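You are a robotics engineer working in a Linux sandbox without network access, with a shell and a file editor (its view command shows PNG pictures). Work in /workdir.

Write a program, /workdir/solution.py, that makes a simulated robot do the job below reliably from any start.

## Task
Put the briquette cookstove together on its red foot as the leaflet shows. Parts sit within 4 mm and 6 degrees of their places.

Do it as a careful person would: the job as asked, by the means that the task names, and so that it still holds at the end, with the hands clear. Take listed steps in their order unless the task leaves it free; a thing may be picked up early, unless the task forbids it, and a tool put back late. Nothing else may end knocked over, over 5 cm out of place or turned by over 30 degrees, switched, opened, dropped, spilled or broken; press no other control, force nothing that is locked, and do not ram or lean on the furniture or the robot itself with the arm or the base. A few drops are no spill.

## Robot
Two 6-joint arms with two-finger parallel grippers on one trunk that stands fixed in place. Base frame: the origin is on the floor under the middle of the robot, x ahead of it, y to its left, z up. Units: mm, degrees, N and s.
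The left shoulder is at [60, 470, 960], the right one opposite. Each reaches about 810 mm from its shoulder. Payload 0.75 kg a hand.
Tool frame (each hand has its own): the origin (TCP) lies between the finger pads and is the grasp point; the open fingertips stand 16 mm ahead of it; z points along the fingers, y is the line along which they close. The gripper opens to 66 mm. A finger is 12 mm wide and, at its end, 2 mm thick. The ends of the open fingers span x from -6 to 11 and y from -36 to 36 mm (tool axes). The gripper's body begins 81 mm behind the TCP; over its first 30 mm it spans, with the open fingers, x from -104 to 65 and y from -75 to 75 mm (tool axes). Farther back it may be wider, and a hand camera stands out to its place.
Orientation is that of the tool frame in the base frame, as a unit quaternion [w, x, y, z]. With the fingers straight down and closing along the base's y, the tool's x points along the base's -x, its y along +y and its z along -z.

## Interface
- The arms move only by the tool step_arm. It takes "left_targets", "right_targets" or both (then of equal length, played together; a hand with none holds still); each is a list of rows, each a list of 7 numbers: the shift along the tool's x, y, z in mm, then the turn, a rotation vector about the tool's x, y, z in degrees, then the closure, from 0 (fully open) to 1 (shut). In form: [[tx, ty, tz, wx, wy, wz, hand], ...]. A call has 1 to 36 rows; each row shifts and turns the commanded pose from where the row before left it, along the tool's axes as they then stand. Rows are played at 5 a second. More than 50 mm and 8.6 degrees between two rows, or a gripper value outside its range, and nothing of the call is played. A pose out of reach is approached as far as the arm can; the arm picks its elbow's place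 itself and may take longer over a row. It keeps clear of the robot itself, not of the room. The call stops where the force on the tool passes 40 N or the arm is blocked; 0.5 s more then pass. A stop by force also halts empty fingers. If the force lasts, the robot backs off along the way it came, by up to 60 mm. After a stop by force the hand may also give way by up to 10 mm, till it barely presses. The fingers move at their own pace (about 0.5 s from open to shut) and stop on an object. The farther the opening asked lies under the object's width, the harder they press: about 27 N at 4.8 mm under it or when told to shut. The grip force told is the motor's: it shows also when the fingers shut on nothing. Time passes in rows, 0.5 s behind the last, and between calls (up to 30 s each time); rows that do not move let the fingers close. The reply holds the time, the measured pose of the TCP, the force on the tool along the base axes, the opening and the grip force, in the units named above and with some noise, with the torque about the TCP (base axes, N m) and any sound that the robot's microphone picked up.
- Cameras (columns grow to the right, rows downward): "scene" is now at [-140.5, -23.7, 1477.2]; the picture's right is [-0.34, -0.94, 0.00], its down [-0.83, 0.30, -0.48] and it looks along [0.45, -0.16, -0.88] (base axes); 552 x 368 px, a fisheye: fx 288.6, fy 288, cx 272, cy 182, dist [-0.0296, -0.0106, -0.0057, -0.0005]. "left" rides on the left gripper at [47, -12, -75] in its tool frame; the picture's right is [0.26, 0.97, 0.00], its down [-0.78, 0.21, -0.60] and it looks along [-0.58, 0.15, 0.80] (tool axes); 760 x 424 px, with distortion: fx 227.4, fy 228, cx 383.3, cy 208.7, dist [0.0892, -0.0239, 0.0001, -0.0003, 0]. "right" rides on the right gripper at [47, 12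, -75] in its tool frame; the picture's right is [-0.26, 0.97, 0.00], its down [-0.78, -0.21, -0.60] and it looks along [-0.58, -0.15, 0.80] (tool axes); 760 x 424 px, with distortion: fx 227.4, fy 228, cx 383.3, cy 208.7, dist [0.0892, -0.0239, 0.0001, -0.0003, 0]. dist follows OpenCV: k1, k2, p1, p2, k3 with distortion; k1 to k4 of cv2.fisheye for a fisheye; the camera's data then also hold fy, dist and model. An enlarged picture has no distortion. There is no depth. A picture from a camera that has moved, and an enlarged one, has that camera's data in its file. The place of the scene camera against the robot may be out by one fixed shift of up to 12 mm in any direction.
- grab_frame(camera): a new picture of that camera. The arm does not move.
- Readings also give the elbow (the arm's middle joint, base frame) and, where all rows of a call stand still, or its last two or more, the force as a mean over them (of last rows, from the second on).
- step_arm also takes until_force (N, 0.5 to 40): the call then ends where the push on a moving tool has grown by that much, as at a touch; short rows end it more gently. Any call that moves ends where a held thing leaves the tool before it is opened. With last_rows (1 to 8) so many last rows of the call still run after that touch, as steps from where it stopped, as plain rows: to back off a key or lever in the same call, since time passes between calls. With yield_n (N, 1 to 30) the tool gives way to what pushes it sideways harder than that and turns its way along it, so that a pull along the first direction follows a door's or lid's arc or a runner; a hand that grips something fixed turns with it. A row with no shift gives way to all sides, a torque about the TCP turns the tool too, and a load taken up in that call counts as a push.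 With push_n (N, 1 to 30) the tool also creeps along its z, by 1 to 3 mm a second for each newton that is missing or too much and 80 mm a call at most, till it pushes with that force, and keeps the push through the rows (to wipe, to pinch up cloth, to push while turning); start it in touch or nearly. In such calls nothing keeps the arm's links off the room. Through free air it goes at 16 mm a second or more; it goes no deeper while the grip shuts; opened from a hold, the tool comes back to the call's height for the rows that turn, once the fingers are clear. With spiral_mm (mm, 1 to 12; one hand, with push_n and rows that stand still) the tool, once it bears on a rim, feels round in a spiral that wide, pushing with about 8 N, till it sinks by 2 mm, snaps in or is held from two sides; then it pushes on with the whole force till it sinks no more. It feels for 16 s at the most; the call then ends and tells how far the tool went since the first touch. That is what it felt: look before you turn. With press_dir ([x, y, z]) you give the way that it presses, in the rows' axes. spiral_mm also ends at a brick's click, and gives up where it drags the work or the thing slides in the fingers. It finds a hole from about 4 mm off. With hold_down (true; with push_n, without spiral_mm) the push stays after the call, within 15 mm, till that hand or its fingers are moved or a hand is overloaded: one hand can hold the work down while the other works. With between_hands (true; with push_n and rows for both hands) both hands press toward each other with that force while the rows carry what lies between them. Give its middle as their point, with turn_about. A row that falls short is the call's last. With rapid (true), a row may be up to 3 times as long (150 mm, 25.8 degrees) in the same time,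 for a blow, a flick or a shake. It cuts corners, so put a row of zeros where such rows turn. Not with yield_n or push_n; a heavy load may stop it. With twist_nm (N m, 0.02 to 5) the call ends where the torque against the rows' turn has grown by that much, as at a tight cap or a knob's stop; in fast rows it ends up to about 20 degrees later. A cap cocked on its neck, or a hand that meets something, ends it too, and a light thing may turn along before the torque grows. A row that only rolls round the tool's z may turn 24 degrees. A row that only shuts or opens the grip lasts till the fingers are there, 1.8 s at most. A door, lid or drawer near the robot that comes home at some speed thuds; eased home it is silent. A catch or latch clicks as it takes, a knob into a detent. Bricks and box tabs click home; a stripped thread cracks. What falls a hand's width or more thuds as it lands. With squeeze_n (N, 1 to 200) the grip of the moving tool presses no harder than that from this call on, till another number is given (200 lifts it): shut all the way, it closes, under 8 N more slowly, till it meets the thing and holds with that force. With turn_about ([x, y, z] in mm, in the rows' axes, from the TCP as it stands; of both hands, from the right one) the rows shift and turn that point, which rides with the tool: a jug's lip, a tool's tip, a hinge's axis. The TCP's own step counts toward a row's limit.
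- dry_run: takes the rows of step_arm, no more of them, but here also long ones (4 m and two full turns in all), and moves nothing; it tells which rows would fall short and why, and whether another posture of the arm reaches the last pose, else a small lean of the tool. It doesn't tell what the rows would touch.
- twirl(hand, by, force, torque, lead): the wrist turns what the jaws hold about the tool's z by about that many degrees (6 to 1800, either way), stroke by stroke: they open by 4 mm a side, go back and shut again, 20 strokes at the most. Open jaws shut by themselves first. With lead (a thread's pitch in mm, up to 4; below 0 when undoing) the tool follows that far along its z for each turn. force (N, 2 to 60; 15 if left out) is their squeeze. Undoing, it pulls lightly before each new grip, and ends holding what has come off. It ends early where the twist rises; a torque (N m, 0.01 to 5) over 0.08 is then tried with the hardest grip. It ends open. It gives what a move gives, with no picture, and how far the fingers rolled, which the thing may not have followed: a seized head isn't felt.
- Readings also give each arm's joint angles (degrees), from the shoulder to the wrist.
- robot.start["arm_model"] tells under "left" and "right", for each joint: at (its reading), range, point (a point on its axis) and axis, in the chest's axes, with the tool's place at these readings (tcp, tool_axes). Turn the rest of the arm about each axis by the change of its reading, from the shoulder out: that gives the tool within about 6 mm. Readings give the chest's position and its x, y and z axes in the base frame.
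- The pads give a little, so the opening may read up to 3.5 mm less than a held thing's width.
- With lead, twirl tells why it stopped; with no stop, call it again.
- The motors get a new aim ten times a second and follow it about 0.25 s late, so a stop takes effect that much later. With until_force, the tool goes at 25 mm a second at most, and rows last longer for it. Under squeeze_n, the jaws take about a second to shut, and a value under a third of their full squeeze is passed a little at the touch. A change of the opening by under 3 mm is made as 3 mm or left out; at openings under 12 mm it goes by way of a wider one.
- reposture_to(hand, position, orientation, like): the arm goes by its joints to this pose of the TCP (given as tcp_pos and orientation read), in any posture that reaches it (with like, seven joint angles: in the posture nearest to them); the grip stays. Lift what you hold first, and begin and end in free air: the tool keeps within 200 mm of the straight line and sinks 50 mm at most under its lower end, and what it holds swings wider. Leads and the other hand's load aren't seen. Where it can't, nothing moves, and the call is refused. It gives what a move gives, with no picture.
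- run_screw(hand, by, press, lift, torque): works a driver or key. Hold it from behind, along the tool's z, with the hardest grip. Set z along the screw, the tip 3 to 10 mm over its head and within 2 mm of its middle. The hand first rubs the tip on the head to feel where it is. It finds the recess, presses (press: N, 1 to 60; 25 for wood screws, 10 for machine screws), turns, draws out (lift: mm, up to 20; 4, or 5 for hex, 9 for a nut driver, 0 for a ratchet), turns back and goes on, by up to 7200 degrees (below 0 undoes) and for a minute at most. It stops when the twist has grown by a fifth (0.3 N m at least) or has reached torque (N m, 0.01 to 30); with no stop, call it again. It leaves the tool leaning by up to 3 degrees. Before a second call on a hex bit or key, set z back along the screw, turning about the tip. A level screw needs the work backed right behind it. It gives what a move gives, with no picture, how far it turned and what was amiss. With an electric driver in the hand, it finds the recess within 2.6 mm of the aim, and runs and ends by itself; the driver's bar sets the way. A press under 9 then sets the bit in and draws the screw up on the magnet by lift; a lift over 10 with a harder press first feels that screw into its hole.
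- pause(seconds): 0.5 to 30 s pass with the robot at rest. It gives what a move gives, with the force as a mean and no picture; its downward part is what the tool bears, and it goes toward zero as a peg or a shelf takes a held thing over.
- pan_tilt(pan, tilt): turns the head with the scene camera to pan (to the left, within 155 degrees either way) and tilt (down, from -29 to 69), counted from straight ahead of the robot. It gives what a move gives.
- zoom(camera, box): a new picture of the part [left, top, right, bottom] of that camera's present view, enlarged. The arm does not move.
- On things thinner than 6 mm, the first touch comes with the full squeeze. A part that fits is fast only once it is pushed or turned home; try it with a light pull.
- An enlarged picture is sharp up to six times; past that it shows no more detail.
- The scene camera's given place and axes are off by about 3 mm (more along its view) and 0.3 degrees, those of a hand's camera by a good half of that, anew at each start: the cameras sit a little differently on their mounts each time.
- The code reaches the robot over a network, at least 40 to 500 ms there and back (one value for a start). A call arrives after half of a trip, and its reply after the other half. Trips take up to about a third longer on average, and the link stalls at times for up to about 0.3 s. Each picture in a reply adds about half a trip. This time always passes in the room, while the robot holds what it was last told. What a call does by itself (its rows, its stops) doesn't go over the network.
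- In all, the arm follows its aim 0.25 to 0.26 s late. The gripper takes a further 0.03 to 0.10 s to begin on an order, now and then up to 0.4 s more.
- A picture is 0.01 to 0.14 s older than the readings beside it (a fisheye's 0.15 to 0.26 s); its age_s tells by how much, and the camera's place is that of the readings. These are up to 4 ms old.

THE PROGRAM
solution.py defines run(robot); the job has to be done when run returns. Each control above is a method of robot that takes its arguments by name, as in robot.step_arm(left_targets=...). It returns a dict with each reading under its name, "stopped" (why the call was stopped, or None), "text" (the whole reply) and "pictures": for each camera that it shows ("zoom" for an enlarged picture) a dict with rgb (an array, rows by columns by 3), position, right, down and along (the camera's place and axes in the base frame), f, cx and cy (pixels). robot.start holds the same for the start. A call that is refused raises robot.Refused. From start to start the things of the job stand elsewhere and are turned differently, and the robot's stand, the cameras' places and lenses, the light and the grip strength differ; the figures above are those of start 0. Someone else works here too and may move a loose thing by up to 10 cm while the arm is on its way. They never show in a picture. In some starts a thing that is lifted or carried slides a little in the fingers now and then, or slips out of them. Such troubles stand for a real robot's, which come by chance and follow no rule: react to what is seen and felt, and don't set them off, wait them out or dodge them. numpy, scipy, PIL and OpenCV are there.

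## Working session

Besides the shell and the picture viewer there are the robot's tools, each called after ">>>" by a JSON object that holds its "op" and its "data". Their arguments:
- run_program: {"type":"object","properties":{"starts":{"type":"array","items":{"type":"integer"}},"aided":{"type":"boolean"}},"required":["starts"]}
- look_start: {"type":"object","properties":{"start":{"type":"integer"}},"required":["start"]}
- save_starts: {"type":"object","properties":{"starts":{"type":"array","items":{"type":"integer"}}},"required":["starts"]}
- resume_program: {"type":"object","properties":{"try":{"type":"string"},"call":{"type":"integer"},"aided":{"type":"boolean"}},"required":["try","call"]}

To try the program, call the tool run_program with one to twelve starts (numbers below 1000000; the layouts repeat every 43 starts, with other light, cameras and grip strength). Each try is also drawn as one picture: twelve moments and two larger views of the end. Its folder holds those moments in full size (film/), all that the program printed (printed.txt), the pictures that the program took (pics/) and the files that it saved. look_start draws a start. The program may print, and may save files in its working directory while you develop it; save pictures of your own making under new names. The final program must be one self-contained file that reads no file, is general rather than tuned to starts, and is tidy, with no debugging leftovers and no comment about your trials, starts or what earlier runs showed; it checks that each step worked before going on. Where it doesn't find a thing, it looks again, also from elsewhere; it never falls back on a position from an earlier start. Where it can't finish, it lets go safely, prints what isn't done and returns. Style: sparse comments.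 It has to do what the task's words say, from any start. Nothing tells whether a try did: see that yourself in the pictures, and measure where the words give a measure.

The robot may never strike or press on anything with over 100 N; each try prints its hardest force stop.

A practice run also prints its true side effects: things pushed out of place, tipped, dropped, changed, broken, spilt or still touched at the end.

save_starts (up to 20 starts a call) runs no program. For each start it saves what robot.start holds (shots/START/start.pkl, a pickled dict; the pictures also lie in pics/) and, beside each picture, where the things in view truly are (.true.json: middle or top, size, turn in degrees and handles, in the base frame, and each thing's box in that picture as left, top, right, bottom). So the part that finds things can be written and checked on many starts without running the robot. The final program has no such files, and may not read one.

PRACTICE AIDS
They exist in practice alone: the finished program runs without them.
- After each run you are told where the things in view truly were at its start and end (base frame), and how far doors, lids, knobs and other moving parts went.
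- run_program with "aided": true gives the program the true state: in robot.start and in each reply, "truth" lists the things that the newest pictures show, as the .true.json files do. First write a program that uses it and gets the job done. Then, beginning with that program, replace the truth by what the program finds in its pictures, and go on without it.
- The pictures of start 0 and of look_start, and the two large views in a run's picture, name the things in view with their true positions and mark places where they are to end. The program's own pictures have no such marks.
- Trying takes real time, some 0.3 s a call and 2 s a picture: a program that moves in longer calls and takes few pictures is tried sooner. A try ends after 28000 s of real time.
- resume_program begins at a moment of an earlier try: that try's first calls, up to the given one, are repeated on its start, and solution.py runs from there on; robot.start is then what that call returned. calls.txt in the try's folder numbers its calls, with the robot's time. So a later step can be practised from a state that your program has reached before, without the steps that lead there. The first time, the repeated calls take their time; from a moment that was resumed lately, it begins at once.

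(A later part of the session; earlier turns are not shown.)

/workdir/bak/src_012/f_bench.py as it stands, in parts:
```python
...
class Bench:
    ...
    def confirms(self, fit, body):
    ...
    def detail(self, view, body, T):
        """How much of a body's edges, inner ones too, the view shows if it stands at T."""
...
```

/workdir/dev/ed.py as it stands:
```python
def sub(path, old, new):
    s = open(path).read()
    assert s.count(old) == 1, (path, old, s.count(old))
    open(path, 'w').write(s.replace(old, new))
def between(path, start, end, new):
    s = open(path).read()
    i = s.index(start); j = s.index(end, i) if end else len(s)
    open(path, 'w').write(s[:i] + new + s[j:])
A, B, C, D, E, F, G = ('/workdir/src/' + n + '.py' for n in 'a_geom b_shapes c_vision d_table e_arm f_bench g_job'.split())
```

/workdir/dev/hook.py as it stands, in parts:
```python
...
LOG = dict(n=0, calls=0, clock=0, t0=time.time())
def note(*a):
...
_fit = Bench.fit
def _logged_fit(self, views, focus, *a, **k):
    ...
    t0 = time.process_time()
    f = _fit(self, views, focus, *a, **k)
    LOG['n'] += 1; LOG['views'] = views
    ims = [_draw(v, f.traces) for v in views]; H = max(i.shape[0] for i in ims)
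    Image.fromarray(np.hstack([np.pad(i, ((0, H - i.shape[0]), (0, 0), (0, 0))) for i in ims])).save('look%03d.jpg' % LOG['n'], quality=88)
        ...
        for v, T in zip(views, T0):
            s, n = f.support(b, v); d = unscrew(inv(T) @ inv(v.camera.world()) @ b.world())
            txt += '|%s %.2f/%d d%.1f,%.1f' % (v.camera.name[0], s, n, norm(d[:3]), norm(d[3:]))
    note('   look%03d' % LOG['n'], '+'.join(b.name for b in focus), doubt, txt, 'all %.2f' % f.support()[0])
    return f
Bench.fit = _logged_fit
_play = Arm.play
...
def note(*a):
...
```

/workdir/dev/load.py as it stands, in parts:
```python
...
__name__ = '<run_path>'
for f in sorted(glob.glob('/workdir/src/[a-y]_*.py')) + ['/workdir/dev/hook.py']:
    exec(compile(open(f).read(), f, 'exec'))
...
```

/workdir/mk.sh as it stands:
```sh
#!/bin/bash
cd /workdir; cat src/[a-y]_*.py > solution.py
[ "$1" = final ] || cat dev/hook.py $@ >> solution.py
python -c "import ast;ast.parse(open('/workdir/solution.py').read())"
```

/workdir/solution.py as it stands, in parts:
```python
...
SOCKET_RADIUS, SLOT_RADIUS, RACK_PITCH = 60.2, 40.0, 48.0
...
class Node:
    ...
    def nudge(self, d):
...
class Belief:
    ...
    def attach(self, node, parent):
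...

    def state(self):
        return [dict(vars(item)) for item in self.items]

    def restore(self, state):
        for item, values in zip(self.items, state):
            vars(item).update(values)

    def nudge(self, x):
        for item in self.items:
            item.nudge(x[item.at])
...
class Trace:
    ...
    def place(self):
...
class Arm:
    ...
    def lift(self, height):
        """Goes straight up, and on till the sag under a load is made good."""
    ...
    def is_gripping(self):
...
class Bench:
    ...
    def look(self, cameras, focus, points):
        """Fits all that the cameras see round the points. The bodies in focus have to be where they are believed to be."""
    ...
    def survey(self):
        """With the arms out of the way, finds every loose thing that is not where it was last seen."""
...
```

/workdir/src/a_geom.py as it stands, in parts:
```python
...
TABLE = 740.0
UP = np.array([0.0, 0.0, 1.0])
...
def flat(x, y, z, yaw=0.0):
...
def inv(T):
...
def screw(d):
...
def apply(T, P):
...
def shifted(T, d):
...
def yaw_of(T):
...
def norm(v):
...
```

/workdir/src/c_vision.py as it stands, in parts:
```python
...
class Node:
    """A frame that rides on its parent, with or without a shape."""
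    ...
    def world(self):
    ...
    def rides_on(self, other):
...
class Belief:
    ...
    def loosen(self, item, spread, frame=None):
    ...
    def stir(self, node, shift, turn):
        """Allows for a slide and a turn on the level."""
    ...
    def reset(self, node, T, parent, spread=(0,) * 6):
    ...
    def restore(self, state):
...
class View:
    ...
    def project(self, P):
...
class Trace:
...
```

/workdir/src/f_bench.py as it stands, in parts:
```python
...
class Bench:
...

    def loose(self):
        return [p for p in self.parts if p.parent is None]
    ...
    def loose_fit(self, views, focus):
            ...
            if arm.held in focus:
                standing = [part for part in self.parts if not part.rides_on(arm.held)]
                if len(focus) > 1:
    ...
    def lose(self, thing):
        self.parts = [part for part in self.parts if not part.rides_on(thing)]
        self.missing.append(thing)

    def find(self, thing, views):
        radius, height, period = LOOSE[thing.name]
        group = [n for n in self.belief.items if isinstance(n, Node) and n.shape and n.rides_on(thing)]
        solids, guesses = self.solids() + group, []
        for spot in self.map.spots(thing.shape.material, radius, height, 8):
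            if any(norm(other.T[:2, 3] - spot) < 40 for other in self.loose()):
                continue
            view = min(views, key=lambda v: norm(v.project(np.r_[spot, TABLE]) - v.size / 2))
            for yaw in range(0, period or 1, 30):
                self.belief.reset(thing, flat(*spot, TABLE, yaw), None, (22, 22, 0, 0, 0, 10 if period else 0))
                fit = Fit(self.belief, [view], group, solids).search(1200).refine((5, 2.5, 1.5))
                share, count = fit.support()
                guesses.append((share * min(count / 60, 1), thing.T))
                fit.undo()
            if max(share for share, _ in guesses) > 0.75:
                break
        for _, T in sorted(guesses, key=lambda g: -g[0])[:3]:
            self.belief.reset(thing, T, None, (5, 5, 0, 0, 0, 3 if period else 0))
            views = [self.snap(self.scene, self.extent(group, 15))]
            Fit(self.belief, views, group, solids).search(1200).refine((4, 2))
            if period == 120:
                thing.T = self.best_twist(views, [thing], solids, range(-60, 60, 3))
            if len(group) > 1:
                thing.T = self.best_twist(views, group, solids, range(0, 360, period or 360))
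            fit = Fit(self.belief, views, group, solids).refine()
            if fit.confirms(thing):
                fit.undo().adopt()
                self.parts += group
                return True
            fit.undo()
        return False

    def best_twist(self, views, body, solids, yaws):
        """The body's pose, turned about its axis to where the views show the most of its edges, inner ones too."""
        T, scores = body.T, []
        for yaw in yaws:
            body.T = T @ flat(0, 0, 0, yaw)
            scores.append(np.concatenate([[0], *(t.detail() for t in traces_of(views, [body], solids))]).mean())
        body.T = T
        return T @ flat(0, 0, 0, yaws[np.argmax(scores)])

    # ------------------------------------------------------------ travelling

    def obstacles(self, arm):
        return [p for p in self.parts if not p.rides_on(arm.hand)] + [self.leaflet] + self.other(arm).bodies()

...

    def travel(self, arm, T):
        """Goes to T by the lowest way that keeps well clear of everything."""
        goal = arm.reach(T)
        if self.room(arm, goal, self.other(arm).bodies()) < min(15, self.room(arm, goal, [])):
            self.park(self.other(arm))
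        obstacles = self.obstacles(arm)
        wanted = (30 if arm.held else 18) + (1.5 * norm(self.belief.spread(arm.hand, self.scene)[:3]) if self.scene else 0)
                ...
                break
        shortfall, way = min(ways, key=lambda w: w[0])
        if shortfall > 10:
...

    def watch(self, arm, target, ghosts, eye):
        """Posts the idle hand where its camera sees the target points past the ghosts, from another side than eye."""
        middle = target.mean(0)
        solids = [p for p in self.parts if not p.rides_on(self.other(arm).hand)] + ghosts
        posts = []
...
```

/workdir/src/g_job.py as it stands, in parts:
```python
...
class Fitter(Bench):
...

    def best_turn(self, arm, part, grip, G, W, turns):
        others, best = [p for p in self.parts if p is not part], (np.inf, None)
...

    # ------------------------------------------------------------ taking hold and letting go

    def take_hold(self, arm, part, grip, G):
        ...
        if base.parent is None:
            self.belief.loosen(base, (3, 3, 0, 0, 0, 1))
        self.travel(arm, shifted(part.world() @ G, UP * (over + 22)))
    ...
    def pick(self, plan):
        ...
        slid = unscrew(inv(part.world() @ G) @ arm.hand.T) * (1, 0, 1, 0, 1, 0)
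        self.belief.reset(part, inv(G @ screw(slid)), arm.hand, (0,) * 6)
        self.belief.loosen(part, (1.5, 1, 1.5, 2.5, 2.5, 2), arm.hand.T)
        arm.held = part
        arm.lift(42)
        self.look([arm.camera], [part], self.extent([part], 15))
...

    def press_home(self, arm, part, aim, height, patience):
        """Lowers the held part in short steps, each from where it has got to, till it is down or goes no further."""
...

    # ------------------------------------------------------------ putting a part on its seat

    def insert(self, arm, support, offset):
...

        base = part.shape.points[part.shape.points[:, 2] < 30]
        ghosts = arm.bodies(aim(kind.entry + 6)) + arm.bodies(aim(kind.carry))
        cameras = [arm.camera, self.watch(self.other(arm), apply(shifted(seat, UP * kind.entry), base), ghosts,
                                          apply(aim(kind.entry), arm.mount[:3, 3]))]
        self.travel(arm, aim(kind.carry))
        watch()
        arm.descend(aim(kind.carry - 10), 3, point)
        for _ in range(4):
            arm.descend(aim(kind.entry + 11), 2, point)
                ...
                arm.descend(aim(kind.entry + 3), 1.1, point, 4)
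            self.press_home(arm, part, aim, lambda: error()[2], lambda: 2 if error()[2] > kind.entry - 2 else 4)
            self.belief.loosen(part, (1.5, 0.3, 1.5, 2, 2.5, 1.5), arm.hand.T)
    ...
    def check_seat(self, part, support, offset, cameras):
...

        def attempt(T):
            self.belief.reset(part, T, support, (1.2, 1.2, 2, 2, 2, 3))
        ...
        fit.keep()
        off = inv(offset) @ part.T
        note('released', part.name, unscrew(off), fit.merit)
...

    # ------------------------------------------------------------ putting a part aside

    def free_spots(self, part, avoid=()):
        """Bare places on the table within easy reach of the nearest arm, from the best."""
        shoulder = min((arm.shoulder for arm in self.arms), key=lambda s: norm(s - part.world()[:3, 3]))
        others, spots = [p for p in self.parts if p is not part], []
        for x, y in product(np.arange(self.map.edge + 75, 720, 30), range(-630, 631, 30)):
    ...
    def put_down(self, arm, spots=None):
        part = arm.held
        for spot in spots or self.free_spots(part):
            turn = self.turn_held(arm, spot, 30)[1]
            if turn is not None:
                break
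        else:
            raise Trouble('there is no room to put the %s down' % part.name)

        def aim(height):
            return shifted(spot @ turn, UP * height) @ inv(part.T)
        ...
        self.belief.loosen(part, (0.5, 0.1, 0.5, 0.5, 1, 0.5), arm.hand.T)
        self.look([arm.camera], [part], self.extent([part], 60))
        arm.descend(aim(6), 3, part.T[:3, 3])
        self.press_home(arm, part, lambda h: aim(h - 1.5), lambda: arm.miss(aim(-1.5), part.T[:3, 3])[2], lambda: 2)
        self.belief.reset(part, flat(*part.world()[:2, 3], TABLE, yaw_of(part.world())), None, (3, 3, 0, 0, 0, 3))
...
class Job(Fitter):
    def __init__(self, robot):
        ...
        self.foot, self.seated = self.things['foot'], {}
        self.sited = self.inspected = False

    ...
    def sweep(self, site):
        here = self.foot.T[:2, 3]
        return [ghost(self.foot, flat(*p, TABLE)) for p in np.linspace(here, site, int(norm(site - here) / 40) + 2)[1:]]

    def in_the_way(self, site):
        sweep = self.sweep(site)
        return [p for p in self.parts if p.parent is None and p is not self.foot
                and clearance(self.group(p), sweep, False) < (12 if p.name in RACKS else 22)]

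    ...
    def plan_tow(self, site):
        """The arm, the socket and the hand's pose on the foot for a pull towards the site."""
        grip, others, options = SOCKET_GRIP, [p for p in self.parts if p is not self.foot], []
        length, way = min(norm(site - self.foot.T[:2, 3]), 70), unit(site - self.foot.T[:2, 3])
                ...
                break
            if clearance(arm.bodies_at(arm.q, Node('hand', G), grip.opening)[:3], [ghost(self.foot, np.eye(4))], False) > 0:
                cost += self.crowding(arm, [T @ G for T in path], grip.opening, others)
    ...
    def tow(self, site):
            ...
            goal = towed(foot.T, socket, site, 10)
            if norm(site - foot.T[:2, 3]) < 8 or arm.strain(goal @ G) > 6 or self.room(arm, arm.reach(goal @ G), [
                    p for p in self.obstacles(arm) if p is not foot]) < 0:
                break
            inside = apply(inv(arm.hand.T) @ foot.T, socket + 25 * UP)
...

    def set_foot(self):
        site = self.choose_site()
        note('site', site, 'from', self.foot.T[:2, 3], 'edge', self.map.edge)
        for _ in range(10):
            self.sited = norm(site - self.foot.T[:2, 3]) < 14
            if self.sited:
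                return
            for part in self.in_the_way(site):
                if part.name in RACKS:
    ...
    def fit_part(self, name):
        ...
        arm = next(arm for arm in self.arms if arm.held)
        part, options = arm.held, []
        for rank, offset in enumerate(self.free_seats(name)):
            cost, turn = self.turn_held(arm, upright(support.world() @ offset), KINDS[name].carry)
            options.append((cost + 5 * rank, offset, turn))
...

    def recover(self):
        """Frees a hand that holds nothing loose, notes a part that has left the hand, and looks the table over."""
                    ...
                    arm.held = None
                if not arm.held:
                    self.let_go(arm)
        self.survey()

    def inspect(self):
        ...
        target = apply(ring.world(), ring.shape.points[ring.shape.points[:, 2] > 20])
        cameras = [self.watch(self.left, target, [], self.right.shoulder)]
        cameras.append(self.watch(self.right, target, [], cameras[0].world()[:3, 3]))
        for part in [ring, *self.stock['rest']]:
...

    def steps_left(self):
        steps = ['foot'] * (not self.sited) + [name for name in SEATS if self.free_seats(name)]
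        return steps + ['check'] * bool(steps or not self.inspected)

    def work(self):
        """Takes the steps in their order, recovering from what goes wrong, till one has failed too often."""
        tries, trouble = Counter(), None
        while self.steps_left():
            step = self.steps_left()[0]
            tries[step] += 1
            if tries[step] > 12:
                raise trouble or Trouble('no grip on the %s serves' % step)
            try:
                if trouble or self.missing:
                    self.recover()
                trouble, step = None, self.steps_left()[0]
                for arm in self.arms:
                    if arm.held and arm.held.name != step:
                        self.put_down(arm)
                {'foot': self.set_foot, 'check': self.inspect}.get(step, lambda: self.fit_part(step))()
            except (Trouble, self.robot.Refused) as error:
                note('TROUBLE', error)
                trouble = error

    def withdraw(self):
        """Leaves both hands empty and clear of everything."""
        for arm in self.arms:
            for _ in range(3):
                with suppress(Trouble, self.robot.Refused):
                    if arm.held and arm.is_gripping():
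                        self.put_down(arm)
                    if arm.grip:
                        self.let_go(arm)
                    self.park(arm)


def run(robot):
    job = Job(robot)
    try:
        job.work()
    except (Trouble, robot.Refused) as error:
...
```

```bash
cd /workdir && grep -h -B1 -A1 "TROUBLE" runs/016_start{0,11,5,6,7,14,15,16}/log.txt | cut -c1-200 | head -80; tail -n 3 runs/016_start{0,5,6,7}/log.txt
```

```text
 49   74    look007 foot [36.7] |l 0.07/199 d11.7,8.9 all 0.30
 49   74 TROUBLE the foot is not seen where it should be
 57   85 site [425. -20.] from [528.2  53.9] edge 340.0
--
208  290 released pillar [ 0.2  0.2 -0.   0.1 -0.1  0.1] 0.97
211  290 TROUBLE the ring has been moved
220  303 plan left pillar 0.29 width 12 low 30 tilt 9.0
--
313  433 released pillar [ 0.5 -0.1  0.3 -0.3 -0.4  0.4] 0.96
316  433 TROUBLE the ring has been moved
325  446 plan left grate 0.84 width 8.3 low 7.5 tilt 18.0
--
 47   60    look007 foot [10.7] |r 0.15/212 d5.1,0.6 all 0.49
 47   60 TROUBLE the foot is not seen where it should be
 53   66 site [426.8 -22.8] from [426.8 -22.8] edge 268.0
--
296  385 released pillar [ 0.2 -0.2  0.2  0.  -0.1 -0.1] 0.98
299  385 TROUBLE the ring has been moved
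308  398 plan left pillar 0.09 width 12 low 30 tilt 9.0
--
 21   12 TROUBLE the foot is not to be found
 27   12 site [419. -20.] from [ 515.5 -122.8] edge 264.0
--
130  179 align [ 1.8  2.9 34.7]
130  179 TROUBLE a place is out of the right arm's reach
144  221    look029 cup+foot [2.7, 21.4] |r 0.69/210 d0.2,0.3|l 0.00/0 d7.4,0.6|r 0.96/145 d2.8,0.2|l 0.00/0 d7.1,0.4 all 0.84
--
 63   80 released cup [ 0.6  0.   0.2 -0.1  0.1  0.3] 0.96
 66   80 TROUBLE the ring has been moved
 75   93 plan left pillar 0.67 width 12 low 30 tilt 18.0
--
202  249 released pillar [ 0.1 -0.1  0.2 -0.2  0.1 -0.1] 0.99
205  249 TROUBLE the ring has been moved
214  261 plan left pillar 0.03 width 12 low 30 tilt 0.0
--
298  371 released grate [-0.5 -0.5  0.   0.  -0.2 -0. ] 0.94
301  371 TROUBLE the ring has been moved
310  385 plan left liner 0.82 width 8 low 52 tilt 18.0
--
352  445 released liner [ 0.7  1.2 -0.3  0.3  0.   3.8] 0.88
355  445 TROUBLE the ring has been moved
364  456 plan right jacket 1.47 width 3 low 77 tilt 0.0
--
408  520 released jacket [ 0.7  0.1 -0.   0.2 -0.2  0.9] 0.94
411  520 TROUBLE the ring has been moved
420  534 plan right ring 0.18 width 44 low 18 tilt 9.0
--
512  670    look095 rest [5.8] |r 0.97/123 d1.4,0.6 all 0.83
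515  670 TROUBLE the holder has been moved
527  701    look096 rest+ring [1.6, 3.5] |r 0.99/122 d0.8,0.3|l 0.92/96 d1.9,0.6|r 0.80/40 d1.0,0.1|l 1.00/132 d2.0,0.4 all 0.89
530  701 TROUBLE the holder has been moved
544  736    look097 rest+ring [1.2, 3.2] |r 0.98/122 d0.2,0.1|l 0.90/96 d1.8,0.4|r 0.88/40 d1.2,0.2|l 1.00/131 d1.0,0.2 all 0.97
--
657  860 align [ 0.8  0.7 11.6]
659  864 TROUBLE the rest does not go into its place
672  894    look119 rest+ring [1.2, 3.5] |r 1.00/68 d0.1,0.3|l 0.95/110 d0.9,0.5|r 0.99/89 d1.0,0.3|l 0.99/79 d0.8,0.2 all 0.98
--
744  963 align [ 0.2  0.6 11.3]
746  967 TROUBLE the rest does not go into its place
759  998    look132 rest+ring [1.3, 3.5] |r 1.00/68 d0.3,0.5|l 0.99/111 d1.4,0.9|r 0.97/89 d1.2,0.5|l 0.99/78 d1.0,0.1 all 0.98
--
822 1069 released ring [ 1.   0.1  0.4  0.  -0.   3.5] 0.96
822 1069 TROUBLE the ring does not sit right
831 1083 plan right ring 2.44 width 44 low 18 tilt 18.0
--
913 1220 released rest [ 0.1  0.1 -1.4 -5.6  0.5 -0.2] 0.84
913 1220 TROUBLE the rest does not sit right
921 1231 plan left rest 0.81 width 6 low 24 tilt 18.0
--
966 1293 released rest [ 0.3 -0.1 -1.5 -5.5  0.9  1. ] 0.85
966 1293 TROUBLE the rest does not sit right
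974 1304 plan left rest 0.83 width 6 low 24 tilt 18.0
--
408  491 released jacket [ 0.5 -0.3  0.5 -0.  -0.  -0.4] 0.91
411  491 TROUBLE the ring has been moved
420  505 plan right ring 0.22 width 44 low 18 tilt 9.0
--
433  501 held [ 0.3 -0.4  0.5  0.  -0.1 -0.1] 43.5
434  503 TROUBLE no clear way for the right hand
446  530    look093 ring+jacket [1.4, 3.9] |r 0.96/109 d0.1,0.1|l 0.96/108 d1.7,0.4|r 1.00/18 d1.1,0.1|l 0.88/212 d0.9,0.4 all 0.93
==> runs/016_start0/log.txt <==
651  945 foot [426.4 -14.7 740.   -0.    0.  -24. ]
651  945 cup [427.6 -14.5 754.2   0.2  -0.   21.1]
651  945 real 1069.83 cpu 62.83

==> runs/016_start5/log.txt <==
667  918 jacket [448.3 -20.5 811.6  -0.    0.1 -48.9]
667  918 cup [448.4 -20.2 754.2  -0.1  -0.   57.7]
667  918 real 1070.77 cpu 65.75

==> runs/016_start6/log.txt <==
656  987 foot [418.9 -26.  740.    0.    0.    1.6]
656  987 grate [419.  -26.2 806.9   0.1   0.    1.8]
656  987 real 1116.23 cpu 67.58

==> runs/016_start7/log.txt <==
1024 1379 holder [ 347.7 -364.3  740.     0.     0.   -11.4]
1024 1379 rest [385.6 -68.8 917.4  -0.3  -0.6  76.7]
1024 1379 real 1783.86 cpu 101.05
```

```bash
cd /workdir && cat > /tmp/e1.py <<'EOF'
exec(open('/workdir/dev/ed.py').read())
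between(F, "    def find(self, thing, views):", "    # ------------------------------------------------------------ travelling", '''    def find(self, thing, views):
        radius, height, period = LOOSE[thing.name]
        group = [thing] + [part for parts in self.stock.values() for part in parts if part is not thing and part.rides_on(thing)]
        solids, guesses = self.solids() + group, []
        spots = self.map.spots(thing.shape.material, radius, height, 8)
        for spot in sorted(spots, key=lambda s: norm(s - thing.world()[:2, 3]) > 40):
            if any(norm(other.T[:2, 3] - spot) < 40 for other in self.loose()):
                continue
            view = min(views, key=lambda v: norm(v.project(np.r_[spot, TABLE]) - v.size / 2))
            for yaw in range(0, period or 1, 30):
                self.belief.reset(thing, flat(*spot, TABLE, yaw), None, (22, 22, 0, 0, 0, 10 if period else 0))
                fit = Fit(self.belief, [view], group, solids).search(1200).refine((5, 2.5, 1.5))
                share, count = fit.support()
                guesses.append((share * min(count / 60, 1), thing.T))
                fit.undo()
            if max(share for share, _ in guesses) > 0.75:
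                break
        for _, T in sorted(guesses, key=lambda g: -g[0])[:3]:
            self.belief.reset(thing, T, None, (5, 5, 0, 0, 0, 3 if period else 0))
            views = [self.snap(self.scene, self.extent(group, 15))]
            rough = Fit(self.belief, views, group, solids).search(1200).refine((4, 2))
            if period == 120:
                thing.T = self.best_twist(views, [thing], solids, range(-60, 60, 3))
            if len(group) > 1:
                thing.T = self.best_twist(views, group, solids, range(0, 360, period or 360))
            fit = Fit(self.belief, views, group, solids).refine()
            if fit.confirms(thing):
                fit.undo().adopt()
                self.parts += group
                return True
            rough.undo()
        return False

    def best_twist(self, views, bodies, solids, yaws):
        """The first body's pose, turned about its axis to where the views show the most edges, inner ones too."""
        body, T, scores = bodies[0], bodies[0].T, []
        for yaw in yaws:
            body.T = T @ flat(0, 0, 0, yaw)
            scores.append(np.concatenate([[0], *(t.detail() for t in traces_of(views, bodies, solids))]).mean())
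        body.T = T
        return T @ flat(0, 0, 0, yaws[np.argmax(scores)])

''')
sub(F, '''    def travel(self, arm, T):
        """Goes to T by the lowest way that keeps well clear of everything."""
        goal = arm.reach(T)
        if self.room(arm, goal, self.other(arm).bodies()) < min(15, self.room(arm, goal, [])):
            self.park(self.other(arm))
        obstacles''', '''    def route(self, arm, T):
        """The lowest way to T that keeps well clear of everything, and by how much it falls short of that."""
        goal, obstacles''')
sub(F, "goal, obstacles = self.obstacles(arm)", "goal, obstacles = arm.reach(T), self.obstacles(arm)")
between(F, "        shortfall, way = min(ways, key=lambda w: w[0])", "    def watch(self", '''        return min(ways, key=lambda w: w[0])

    def travel(self, arm, T, first=True):
        """Goes to T, after sending the other arm away if it is in the way."""
        goal, other = arm.reach(T), self.other(arm)
        if first and self.room(arm, goal, other.bodies()) < min(15, self.room(arm, goal, [])):
            self.park(other, False)
        shortfall, way = self.route(arm, T)
        if first and shortfall > 4:
            self.park(other, False)
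            shortfall, way = self.route(arm, T)
        if shortfall > 10:
            raise Trouble('there is no clear way for the %s hand' % arm.name)
        arm.play([b for a, b in zip(way, way[1:]) if np.abs(b - a).max() > 0.3] or [goal], 16 if arm.held else 30)
        arm.free_lag = arm.lag

    def park(self, arm, first=True):
        T = tool((280, 590 * arm.side, 1030), 28 * arm.side, 0)
        if norm(arm.miss(T)) > 30:
            self.travel(arm, T, first)

''')

between(G, "    def best_turn(self", "    # ------------------------------------------------------------ taking hold", '''    def best_turn(self, arm, grip, G, W, turns, others):
        best = (np.inf, None)
        for strain, S in turns:
            if strain >= best[0]:
                break
            cost = strain + self.crowding(arm, [shifted(W @ S @ G, UP * z) for z in (0, 14, 28)], grip.opening, others)
            best = (cost, S) if cost < best[0] else best
        return best

    def turn_held(self, arm, seat, carry):
        G = inv(arm.held.T)
        return self.best_turn(arm, arm.grip, G, seat, self.turns(arm, arm.held, G, seat, carry), self.apart_from(arm.held))

    def plan(self, parts, seat, carry):
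        """The arm, the part and the hand's pose on it that best suit both where the part stands and the seat."""
        options = []
        for arm, part in product(self.arms, parts):
            ends = (part.world(), 55), (seat, carry)
            if max(norm((W[:3, 3] - arm.shoulder)[:2]) for W, _ in ends) > 790:
                continue
            for grip in GRIPS[part.name]:
                for heading, side, tilt in product(grip.headings, (1, -1) if grip.radius else (1,), range(0, 55, 9)):
                    G = grip_pose(grip, heading, side, tilt)
                    if clearance(arm.bodies_at(arm.q, Node('hand', G), grip.opening)[:3], [ghost(part, np.eye(4))], False) > 0:
                        turns = [self.turns(arm, part, G, *end) for end in ends]
                        cost = grip.dislike + (tilt / (20 if grip.radius else 35)) ** 2
                        options.append((cost + turns[0][0][0] + turns[1][0][0], Plan(cost, arm, part, grip, G), turns))
        best = Plan(np.inf, None, None, None, None)
        for least, (cost, arm, part, grip, G), turns in sorted(options, key=lambda o: o[0]):
            if least >= best.cost:
                break
            here, S = self.best_turn(arm, grip, G, part.world(), turns[0], [p for p in self.parts if p is not part])
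            if cost + here < best.cost:
                cost += here + self.best_turn(arm, grip, G, seat, turns[1], self.apart_from(part))[0]
                best = Plan(cost, arm, part, grip, S @ G) if cost < best.cost else best
        return best

''')
sub(F, '''    def loose(self):''', '''    def apart_from(self, node):
        return [p for p in self.parts if not p.rides_on(node)]

    def loose(self):''')
sub(F, "self.parts = [part for part in self.parts if not part.rides_on(thing)]", "self.parts = self.apart_from(thing)")
sub(F, "standing = [part for part in self.parts if not part.rides_on(arm.held)]", "standing = self.apart_from(arm.held)")
sub(F, "return [p for p in self.parts if not p.rides_on(arm.hand)] + [self.leaflet]", "return self.apart_from(arm.hand) + [self.leaflet]")
sub(F, "solids = [p for p in self.parts if not p.rides_on(self.other(arm).hand)] + ghosts", "solids = self.apart_from(self.other(arm).hand) + ghosts")
sub(G, "self.belief.loosen(base, (3, 3, 0, 0, 0, 1))", "self.belief.stir(base, 3, 1)")
sub(G, '''        self.belief.reset(part, inv(G @ screw(slid)), arm.hand, (0,) * 6)
        self.belief.loosen(part, (1.5, 1, 1.5, 2.5, 2.5, 2), arm.hand.T)
        arm.held = part
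''', '''        if part.parent and part.parent.name in RACKS:
            self.belief.stir(part.parent, 2, 1.5)
        arm.held, arm.taken = part, inv(G @ screw(slid))
        self.belief.reset(part, arm.taken, arm.hand)
        self.belief.loosen(part, (1.5, 1, 1.5, 2.5, 2.5, 2), arm.hand.T)
''')
between(G, "    def press_home(self", "    # ------------------------------------------------------------ putting a part on its seat", '''    def press_home(self, arm, aim, height, patience, play=0):
        """Lowers the held part in short steps till it is down or goes no further; where it sticks, it is led about by play."""
        arm.free_lag, stalls = arm.lag, 0
        while height() > 0.8 and stalls < patience():
            before = height()
            arm.ease(aim(max(before - 3.5, -1.5)), arm.held.T[:3, 3])
            if play and stalls and height() > max(before - 0.6, 2.5):
                arm.wiggle(play)
                note('   wiggled')
            stalls = stalls + 1 if before - height() < 0.6 else 0
            note('   down', arm.miss(aim(0), arm.held.T[:3, 3]), arm.force)

''')
between(G, "        base = part.shape.points[", "        watch()\n        arm.descend(aim(kind.carry - 10)", '''        base = part.shape.points[part.shape.points[:, 2] < 30]
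        self.travel(arm, aim(kind.carry))
        ghosts = arm.bodies(aim(kind.entry + 6)) + arm.bodies()
        cameras = [arm.camera, self.watch(self.other(arm), apply(shifted(seat, UP * kind.entry), base), ghosts,
                                          apply(aim(kind.entry), arm.mount[:3, 3]))]
''')
sub(G, "self.press_home(arm, part, aim, lambda: error()[2], lambda: 2 if error()[2] > kind.entry - 2 else 4)", "self.press_home(arm, aim, lambda: error()[2], lambda: 2 if error()[2] > kind.entry - 2 else 4, 3)")
between(G, "        def attempt(T):", "        off = inv(offset) @ part.T", '''        def attempt(T, spread):
            self.belief.reset(part, T, support, spread)
            return self.fit(views, [part])

        def best_from(T):
            snug = attempt(offset @ flat(0, 0, 0, yaw_of(inv(offset) @ T)), (0.7, 0.7, 0.5, 1, 1, 3))
            free = attempt(T, (1.2, 1.2, 2, 2, 2, 3))
            return free if free.merit > snug.merit + 0.08 else snug

        state, fit = self.belief.state(), best_from(where)
        if period == 120:
            self.belief.restore(fit.after)
            where = self.best_twist(views, [part], self.solids(), np.arange(-15, 16, 1.5))
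            self.belief.restore(state)
            fit = best_from(where)
        if fit.missed:
            self.lose(part)
            raise Trouble('the %s is not seen on its seat' % part.name)
        fit.adopt()
''')
sub(G, "self.press_home(arm, part, lambda h: aim(h - 1.5)", "self.press_home(arm, lambda h: aim(h - 1.5)")
sub(G, "turn = self.turn_held(arm, spot, 30)[1]", "turn = self.turn_held(arm, shifted(spot, UP * 6), 24)[1]")
sub(G, '''        cameras = [self.watch(self.left, target, [], self.right.shoulder)]
        cameras.append(self.watch(self.right, target, [], cameras[0].world()[:3, 3]))''', '''        self.park(self.right)
        cameras = [self.watch(self.left, target, self.right.bodies(), self.right.shoulder)]
        cameras.append(self.watch(self.right, target, self.left.bodies(), cameras[0].world()[:3, 3]))''')
EOF
python /tmp/e1.py && grep -n "def watch" -A32 src/f_bench.py | head -50
```

```text
273:    def watch(self, arm, target, ghosts, eye):
274-        """Posts the idle hand where its camera sees the target points past the ghosts, from another side than eye."""
275-        middle = target.mean(0)
276-        solids = self.apart_from(self.other(arm).hand) + ghosts
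277-        posts = []
278-        for turn, distance, elevation, sight in product(range(-60, 61, 15), (220, 270, 330), (20, 30, 42), (42, 54)):
279-            heading = bearing(middle - arm.shoulder) + turn
280-            camera = middle + distance * polar(-np.cos(np.radians(elevation)), heading, np.sin(np.radians(elevation)))
281-            T = tool(camera, heading, 90 - elevation - sight) @ pose(p=-arm.mount[:3, 3])
282-            cost = 0.5 * arm.strain(T) + distance / 200 + elevation / 40 + 1.5 * (unit(camera - middle) @ unit(eye - middle)) ** 2
283-            posts.append((cost + 0.5 * min(norm(arm.miss(T)) / 60, 1), T, camera))
284-        best = (np.inf, None)
285-        for cost, T, camera in sorted(posts, key=lambda p: p[0]):
286-            if cost >= best[0]:
287-                break
288-            hidden = first_hit(solids, camera, unit(target - camera), -0.5)[0] < norm(target - camera) - 25
289-            cost += 4 * hidden.mean()
290-            if cost < best[0] and clearance(arm.bodies(T, OPEN), solids + [self.leaflet]) > 28:
291-                best = (cost, T)
292-        if best[1] is None:
293-            self.park(arm)
294-            return self.scene
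295-        if norm(arm.miss(best[1])) > 20:
296-            self.travel(arm, best[1])
297-        if arm.asked < OPEN:
298-            arm.fingers(OPEN)
299-        return arm.camera
```

```bash
cd /workdir && cat > /tmp/e2.py <<'EOF'
exec(open('/workdir/dev/ed.py').read())
between(C, "    def state(self):", "    def nudge(self, x):", '''    def state(self):
        return self.cov.copy(), [dict(vars(item)) for item in self.items]

    def restore(self, state):
        self.cov = state[0].copy()
        for item, values in zip(self.items, state[1]):
            vars(item).update(values)

''')
sub(F, "solids + [self.leaflet]) > 28:", "solids + [self.leaflet]) > 28 and self.route(arm, T)[0] < 5:")
sub(F, "self.travel(arm, best[1])", "self.travel(arm, best[1], False)")
sub(F, '''            self.park(arm)
            return self.scene''', '''            self.park(arm, False)
            return self.scene''')

between(G, "    # ------------------------------------------------------------ putting a part aside", "    def free_spots", '''    def place(self, arm, support, offsets):
        """Puts the held part on one of these seats, the first if it can. Returns the seat, or None if none is within reach."""
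        part, options = arm.held, [(np.inf, None)]
        for rank, offset in enumerate(offsets):
            cost, turn = self.turn_held(arm, upright(support.world() @ offset), KINDS[part.name].carry)
            if turn is not None:
                options.append((cost + 5 * rank, offset @ turn))
        seat = min(options, key=lambda o: o[0])[1]
        if seat is not None:
            cameras = self.insert(arm, support, seat)
            self.belief.attach(part, support)
            self.let_go(arm)
            self.check_seat(part, support, seat, cameras)
        return seat

    # ------------------------------------------------------------ putting a part aside

''')
sub(G, "others, spots = [p for p in self.parts if p is not part], []", "others, spots = self.apart_from(part), []")
sub(G, '''        part = arm.held
        for spot in spots or''', '''        part = arm.held
        for name, (content, z) in RACKS.items():
            if content == part.name:
                rack = self.things[name]
                slots = [flat(0, k * RACK_PITCH, z) for k in (-1, 0, 1)]
                slots = [T for T in slots if all(norm(p.T[:3, 3] - T[:3, 3]) > 15 for p in self.parts if p.parent is rack)]
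                if self.place(arm, rack, slots) is not None:
                    return
        for spot in spots or''')
sub(G, '''        self.look([arm.camera], [part], self.extent([part], 60))''', '''        with suppress(Trouble):
            self.look([arm.camera], [part], self.extent([part], 60))''')
sub(G, '''        return [ghost(self.foot, flat(*p, TABLE))''', '''        return [ghost(self.foot, flat(*p, TABLE))''')
sub(G, '''        return [p for p in self.parts if p.parent is None and p is not self.foot
                and clearance(''', '''        return [p for p in self.loose() if p is not self.foot and clearance(''')
sub(G, "grip, others, options = SOCKET_GRIP, [p for p in self.parts if p is not self.foot], []", "grip, others, options = SOCKET_GRIP, self.apart_from(self.foot), []")
sub(G, '''            if clearance(arm.bodies_at(arm.q, Node('hand', G), grip.opening)[:3], [ghost(self.foot, np.eye(4))], False) > 0:''',
 '''            if clearance(arm.bodies_at(arm.q, Node('hand', self.foot.T @ G), grip.opening)[:3], self.group(self.foot), False) > 0:''')
sub(G, '''            if norm(site - foot.T[:2, 3]) < 8 or arm.strain(goal @ G) > 6 or self.room(arm, arm.reach(goal @ G), [
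                    p for p in self.obstacles(arm) if p is not foot]) < 0:
                break''', '''            others = [p for p in self.obstacles(arm) if not p.rides_on(foot)]
            if norm(site - foot.T[:2, 3]) < 8 or arm.strain(goal @ G) > 6 or self.room(arm, arm.reach(goal @ G), others) < 0:
                break''')
between(G, "    def set_foot(self):", "            for part in self.in_the_way(site):", '''    def set_foot(self):
        site = self.choose_site()
        note('site', site, 'from', self.foot.T[:2, 3], 'edge', self.map.edge)
        for _ in range(10):
            if norm(site - self.foot.T[:2, 3]) < 14:
                self.site = site
                return
''')
sub(G, "self.sited = self.inspected = False", "self.site, self.inspected = None, False")
between(G, "        part, options = arm.held, []\n        for rank, offset in enumerate(self.free_seats(name)):\n            cost, turn", "    def recover(self):", '''        part, seat = arm.held, self.place(arm, support, self.free_seats(name))
        if seat is None:
            return self.put_down(arm)
        self.seated[part] = seat

''')
sub(G, '''                if not arm.held:
                    self.let_go(arm)
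        self.survey()''', '''                if arm.held:
                    arm.lift(KINDS[arm.held.name].entry + 15)
                    self.look([arm.camera], [arm.held], self.extent([arm.held], 25))
                else:
                    self.let_go(arm)
        self.survey()''')
between(G, "    def steps_left(self):", None, '''    def steps_left(self):
        strayed = self.site is None or norm(self.site - self.foot.T[:2, 3]) > 30
        steps = ['foot'] * (strayed and self.tries['foot'] < 5) + [name for name in SEATS if self.free_seats(name)]
        return steps + ['check'] * bool(steps or not self.inspected)

    def work(self):
        """Takes the steps in their order, recovering from what goes wrong, till one has failed too often."""
        trouble = None
        while self.steps_left():
            step = 'search'
            try:
                if trouble or self.missing:
                    self.recover()
                trouble, step = None, self.steps_left()[0]
                for arm in self.arms:
                    if arm.held and arm.held.name != step:
                        self.put_down(arm)
                {'foot': self.set_foot, 'check': self.inspect}.get(step, lambda: self.fit_part(step))()
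            except (Trouble, self.robot.Refused) as error:
                note('TROUBLE', error)
                trouble = error
            self.tries[step] += 1
            if self.tries[step] > 12:
                raise trouble or Trouble('no grip on the %s serves' % step)

    def withdraw(self):
        """Leaves both hands empty and clear of everything."""
        for arm in self.arms:
            for _ in range(3):
                with suppress(Trouble, self.robot.Refused):
                    if arm.held and arm.is_gripping():
                        self.put_down(arm)
                    if arm.grip:
                        self.let_go(arm)
                    self.park(arm)


def run(robot):
    job = Job(robot)
    try:
        job.work()
    except (Trouble, robot.Refused) as error:
        print('Stopped, as %s. Not done: %s.' % (error, ', '.join(job.steps_left())))
    job.withdraw()
''')
sub(G, "self.site, self.inspected = None, False", "self.site, self.inspected, self.tries = None, False, Counter()")

H = '/workdir/dev/hook.py'
sub(H, "        t.support()\n", "        t.support(.9)\n")
sub(H, '''    f = _fit(self, views, focus, *a, **k)
''', '''    f = _fit(self, views, focus, *a, **k)
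    keep = self.belief.state(); self.belief.restore(f.after)
''')
sub(H, "s, n = f.support(b, v);", "g, n = np.sum([(0, 0)] + [t.support(.9) for t in f.traces if t.body is b and t.view is v], 0); s = g / max(n, 1);")
sub(H, '''f.support()[0])
    return f''', '''f.support()[0])
    self.belief.restore(keep)
    return f''')
EOF
python /tmp/e2.py && ./mk.sh && python -m pyflakes solution.py 2>/dev/null | head; sed -n '/def insert/,/def check_seat/p' src/g_job.py
```

```text
    def insert(self, arm, support, offset):
        """Lines the held part up over its seat, seen from two sides, and lowers it in."""
        part, kind, seat = arm.held, KINDS[arm.held.name], upright(support.world() @ offset)
        point = part.T[:3, 3]

        def aim(height):
            return shifted(upright(support.world() @ offset), UP * height) @ inv(part.T)

        def error():
            return arm.miss(aim(0), part.T[:3, 3])

        def watch():
            self.belief.loosen(part, (0.3, 0.1, 0.3, 0.4, 0.4, 0.3), arm.hand.T)
            self.look(cameras, [part, support], np.vstack([self.extent([part], 12), apply(seat, base * 1.3) - UP * 10]))
            note('align', error())

        base = part.shape.points[part.shape.points[:, 2] < 30]
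        self.travel(arm, aim(kind.carry))
        ghosts = arm.bodies(aim(kind.entry + 6)) + arm.bodies()
        cameras = [arm.camera, self.watch(self.other(arm), apply(shifted(seat, UP * kind.entry), base), ghosts,
                                          apply(aim(kind.entry), arm.mount[:3, 3]))]
        watch()
        arm.descend(aim(kind.carry - 10), 3, point)
        for _ in range(4):
            arm.descend(aim(kind.entry + 11), 2, point)
            watch()
            arm.descend(aim(kind.entry + 3.5), 1.1, point, 4)
            watch()
            if norm(error()[:2]) > 1.4:
                arm.descend(aim(kind.entry + 3), 1.1, point, 4)
            self.press_home(arm, aim, lambda: error()[2], lambda: 2 if error()[2] > kind.entry - 2 else 4, 3)
            self.belief.loosen(part, (1.5, 0.3, 1.5, 2, 2.5, 1.5), arm.hand.T)
            self.belief.loosen(support, (0.3, 0.3, 0, 0, 0, 0.7))
            watch()
            if error()[2] < max(kind.entry - 5, 2):
                return cameras
            arm.relax()
            arm.straight(aim(kind.entry + 18))
        raise Trouble('the %s does not go into its place' % part.name)

    def check_seat(self, part, support, offset, cameras):
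```

```bash
cd /workdir && cat > /tmp/e3.py <<'EOF'
exec(open('/workdir/dev/ed.py').read())
sub(G, '''                    arm.lift(KINDS[arm.held.name].entry + 15)
''', '''                    if self.room(arm, arm.q, self.obstacles(arm)) < 5:
                        arm.lift(KINDS[arm.held.name].carry)
''')
EOF
python /tmp/e3.py; cat > dev/t1.py <<'EOF'

def _run(robot):
    job = restore('/workdir/runs/016_start7/snap0659_trouble.pkl', robot)['job']; LOG['job'] = job
    job.site, job.tries = job.foot.T[:2, 3], Counter()
    for a in job.arms: a.taken = a.held.T if a.held else None
    job.recover()
    try:
        job.work()
    except (Trouble, robot.Refused) as error:
        print('Stopped, as %s. Not done: %s.' % (error, ', '.join(job.steps_left())))
    job.withdraw()
EOF
./mk.sh dev/t1.py; sed -n '655,662p' runs/016_start7/calls.txt; grep -n "^65[0-9]" runs/016_start7/log.txt | tail -12
```

```text
655 859.9 s step_arm
656 860.1 s zoom
657 860.4 s zoom
658 862.0 s step_arm
659 863.7 s step_arm
660 865.0 s step_arm
661 870.1 s step_arm
662 878.0 s step_arm
309:652  856    down [ 0.3  0.2 14. ] [1.5 1.7 3.5]
310:653  858    down [-0.   0.5 11.7] [ 3.5  6.6 14.3]
311:654  859    down [-0.1  0.5 11.6] [ 3.9  6.4 16.1]
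312:655  860    down [-0.1  0.5 11.5] [-0.7  0.5 15. ]
313:657  860    look118 rest+ring [4.9, 5.2] |r 1.00/57 d0.2,0.4|l 0.99/86 d0.1,0.4|r 0.93/76 d0.8,0.2|l 0.94/50 d0.9,0.2 all 0.98
314:657  860 align [ 0.8  0.7 11.6]
315:659  864 TROUBLE the rest does not go into its place
```

>>> {"op": "resume_program", "data": {"try": "016_start7", "call": 659}}

```text
start 7: the program ran to its end; ended at 881 s after 9 calls; force stops 0; side effects: cs rest2 is still touched; picture: runs/017_start7/film.png
truly, at the start (base frame, mm): stove foot middle [378.0, -29.0, 756.0], turned -73.0 degrees; ash cup middle [536.0, -107.0, 751.0], turned 26.0 degrees; pillar middle [294.0, 235.0, 778.0], turned -69.0 degrees; pillar middle [311.0, 190.0, 778.0], turned -69.0 degrees; pillar middle [329.0, 145.0, 778.0], turned -69.0 degrees; grate middle [483.0, 194.0, 749.0], turned -1.0 degrees; clay liner middle [646.0, 247.0, 776.0], turned -139.0 degrees; stove jacket middle [467.0, -283.0, 790.0], turned 71.0 degrees; top ring middle [493.0, -464.0, 755.0], turned -98.0 degrees; pot rest middle [343.0, -314.0, 770.0], turned -100.0 degrees; pot rest middle [335.0, -362.0, 770.0], turned -100.0 degrees; pot rest middle [327.0, -409.0, 770.0], turned -100.0 degrees; pillar block middle [311.0, 190.0, 753.0], turned -69.0 degrees; slotted holder middle [335.0, -362.0, 751.0], turned -100.0 degrees
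truly, at the end (base frame, mm): stove foot middle [379.0, -29.0, 756.0], turned -72.0 degrees; pillar middle [365.0, -88.0, 786.0], turned -12.0 degrees; pillar middle [436.0, -11.0, 786.0], turned -13.0 degrees; pillar middle [334.0, 12.0, 786.0], turned -73.0 degrees; grate middle [372.0, -22.0, 815.0], turned 47.0 degrees; clay liner middle [380.0, -29.0, 847.0], turned 160.0 degrees; stove jacket middle [380.0, -28.0, 861.0], turned 132.0 degrees; top ring middle [380.0, -28.0, 918.0], turned -73.0 degrees; pot rest middle [418.0, -16.0, 936.0], turned -73.0 degrees; pot rest middle [351.0, -1.0, 936.0], turned -133.0 degrees; pot rest middle [266.0, -582.0, 1011.0], turned -118.0 degrees; slotted holder middle [339.0, -361.0, 751.0], turned -101.0 degrees
EXC TypeError: can't multiply sequence by non-int of type 'numpy.bool'
```

```bash
cd /workdir && sed -i "s/steps = \['foot'\] \* (strayed and self.tries\['foot'\] < 5)/steps = ['foot'] * bool(strayed and self.tries['foot'] < 5)/" src/g_job.py && ./mk.sh dev/t1.py; cut -c1-220 runs/017_start7/log.txt | head -30
```

```text
  2  865    look001 rest [0.9] |r 1.00/68 d0.1,0.1 all 0.93
  9  879 Traceback (most recent call last):
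  File "solution.py", line 1785, in run
    _run(_Robot(robot))
    ~~~~^^^^^^^^^^^^^^^
  File "solution.py", line 1799, in _run
    job.work()
    ~~~~~~~~^^
  File "solution.py", line 1663, in work
    while self.steps_left():
          ~~~~~~~~~~~~~~~^^
  File "solution.py", line 1657, in steps_left
    steps = ['foot'] * (strayed and self.tries['foot'] < 5) + [name for name in SEATS if self.free_seats(name)]
            ~~~~~~~~~^~~~~~~~~~~~~~~~~~~~~~~~~~~~~~~~~~~~~~
TypeError: can't multiply sequence by non-int of type 'numpy.bool'

  9  879 left [-1.1  0.3  0.1  2.2 -1.2 -1.1 14.   0.7  1.7] [-1.   1.5  3.5 -0.1  0.2  0.1] [-1.1 -0.4 -0.2  1.2  0.1 -1.2]
  9  879 right [-0.5  0.1  0.5  0.2  1.  -0.3 14.5 -2.2  3.5] [-0.1  0.8 -1.4  0.   0.1  0. ] [ 0.4  0.2 -0.  -0.6 -0.5  0.3]
  9  879 foot [392.3 -29.9 740.    0.   -0.   16.6]
  9  879 grate [392.9 -30.3 807.    0.1  -0.2 136.7]
  9  879 ring [394.5 -28.7 904.    0.1  -0.1  16.9]
  9  879 block [325.9 192.5 740.    0.   -0.   20.9]
  9  879 pillar [348.1  12.1 754.7   0.5   0.2  16.5]
  9  879 pillar [450.5 -12.1 754.9   0.2  -1.   76.5]
  9  879 pillar [378.3 -88.5 754.8   0.1   0.1  76.4]
  9  879 rest [365.4  -1.3 917.2  -0.3  -0.2 -42.7]
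  9  879 rest [433.2 -17.1 917.1  -0.2  -0.3  16.7]
  9  879 liner [394.2 -30.7 811.2   0.2  -0.1 -54.3]
  9  879 jacket [393.6 -29.8 811.7   0.3  -0.2  62.3]
  9  879 cup [392.8 -29.2 754.2  -0.1   0.2  47. ]
```

>>> {"op": "resume_program", "data": {"try": "016_start7", "call": 659}}

```text
start 7: the program ran to its end; ended at 951 s after 51 calls; force stops 0; side effects: none; picture: runs/018_start7/film.png
truly, at the start (base frame, mm): stove foot middle [378.0, -29.0, 756.0], turned -73.0 degrees; ash cup middle [536.0, -107.0, 751.0], turned 26.0 degrees; pillar middle [294.0, 235.0, 778.0], turned -69.0 degrees; pillar middle [311.0, 190.0, 778.0], turned -69.0 degrees; pillar middle [329.0, 145.0, 778.0], turned -69.0 degrees; grate middle [483.0, 194.0, 749.0], turned -1.0 degrees; clay liner middle [646.0, 247.0, 776.0], turned -139.0 degrees; stove jacket middle [467.0, -283.0, 790.0], turned 71.0 degrees; top ring middle [493.0, -464.0, 755.0], turned -98.0 degrees; pot rest middle [343.0, -314.0, 770.0], turned -100.0 degrees; pot rest middle [335.0, -362.0, 770.0], turned -100.0 degrees; pot rest middle [327.0, -409.0, 770.0], turned -100.0 degrees; pillar block middle [311.0, 190.0, 753.0], turned -69.0 degrees; slotted holder middle [335.0, -362.0, 751.0], turned -100.0 degrees
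truly, at the end (base frame, mm): stove foot middle [379.0, -29.0, 756.0], turned -72.0 degrees; ash cup middle [379.0, -28.0, 765.0], turned 71.0 degrees; pillar middle [436.0, -11.0, 786.0], turned -13.0 degrees; pillar middle [334.0, 12.0, 786.0], turned -73.0 degrees; grate middle [372.0, -22.0, 815.0], turned 48.0 degrees; stove jacket middle [380.0, -29.0, 861.0], turned 132.0 degrees; top ring middle [380.0, -29.0, 918.0], turned -72.0 degrees; pot rest middle [419.0, -17.0, 936.0], turned -72.0 degrees; pot rest middle [351.0, -2.0, 936.0], turned -132.0 degrees; pot rest middle [372.0, -68.0, 936.0], turned -12.0 degrees; slotted holder middle [339.0, -361.0, 751.0], turned -101.0 degrees
```

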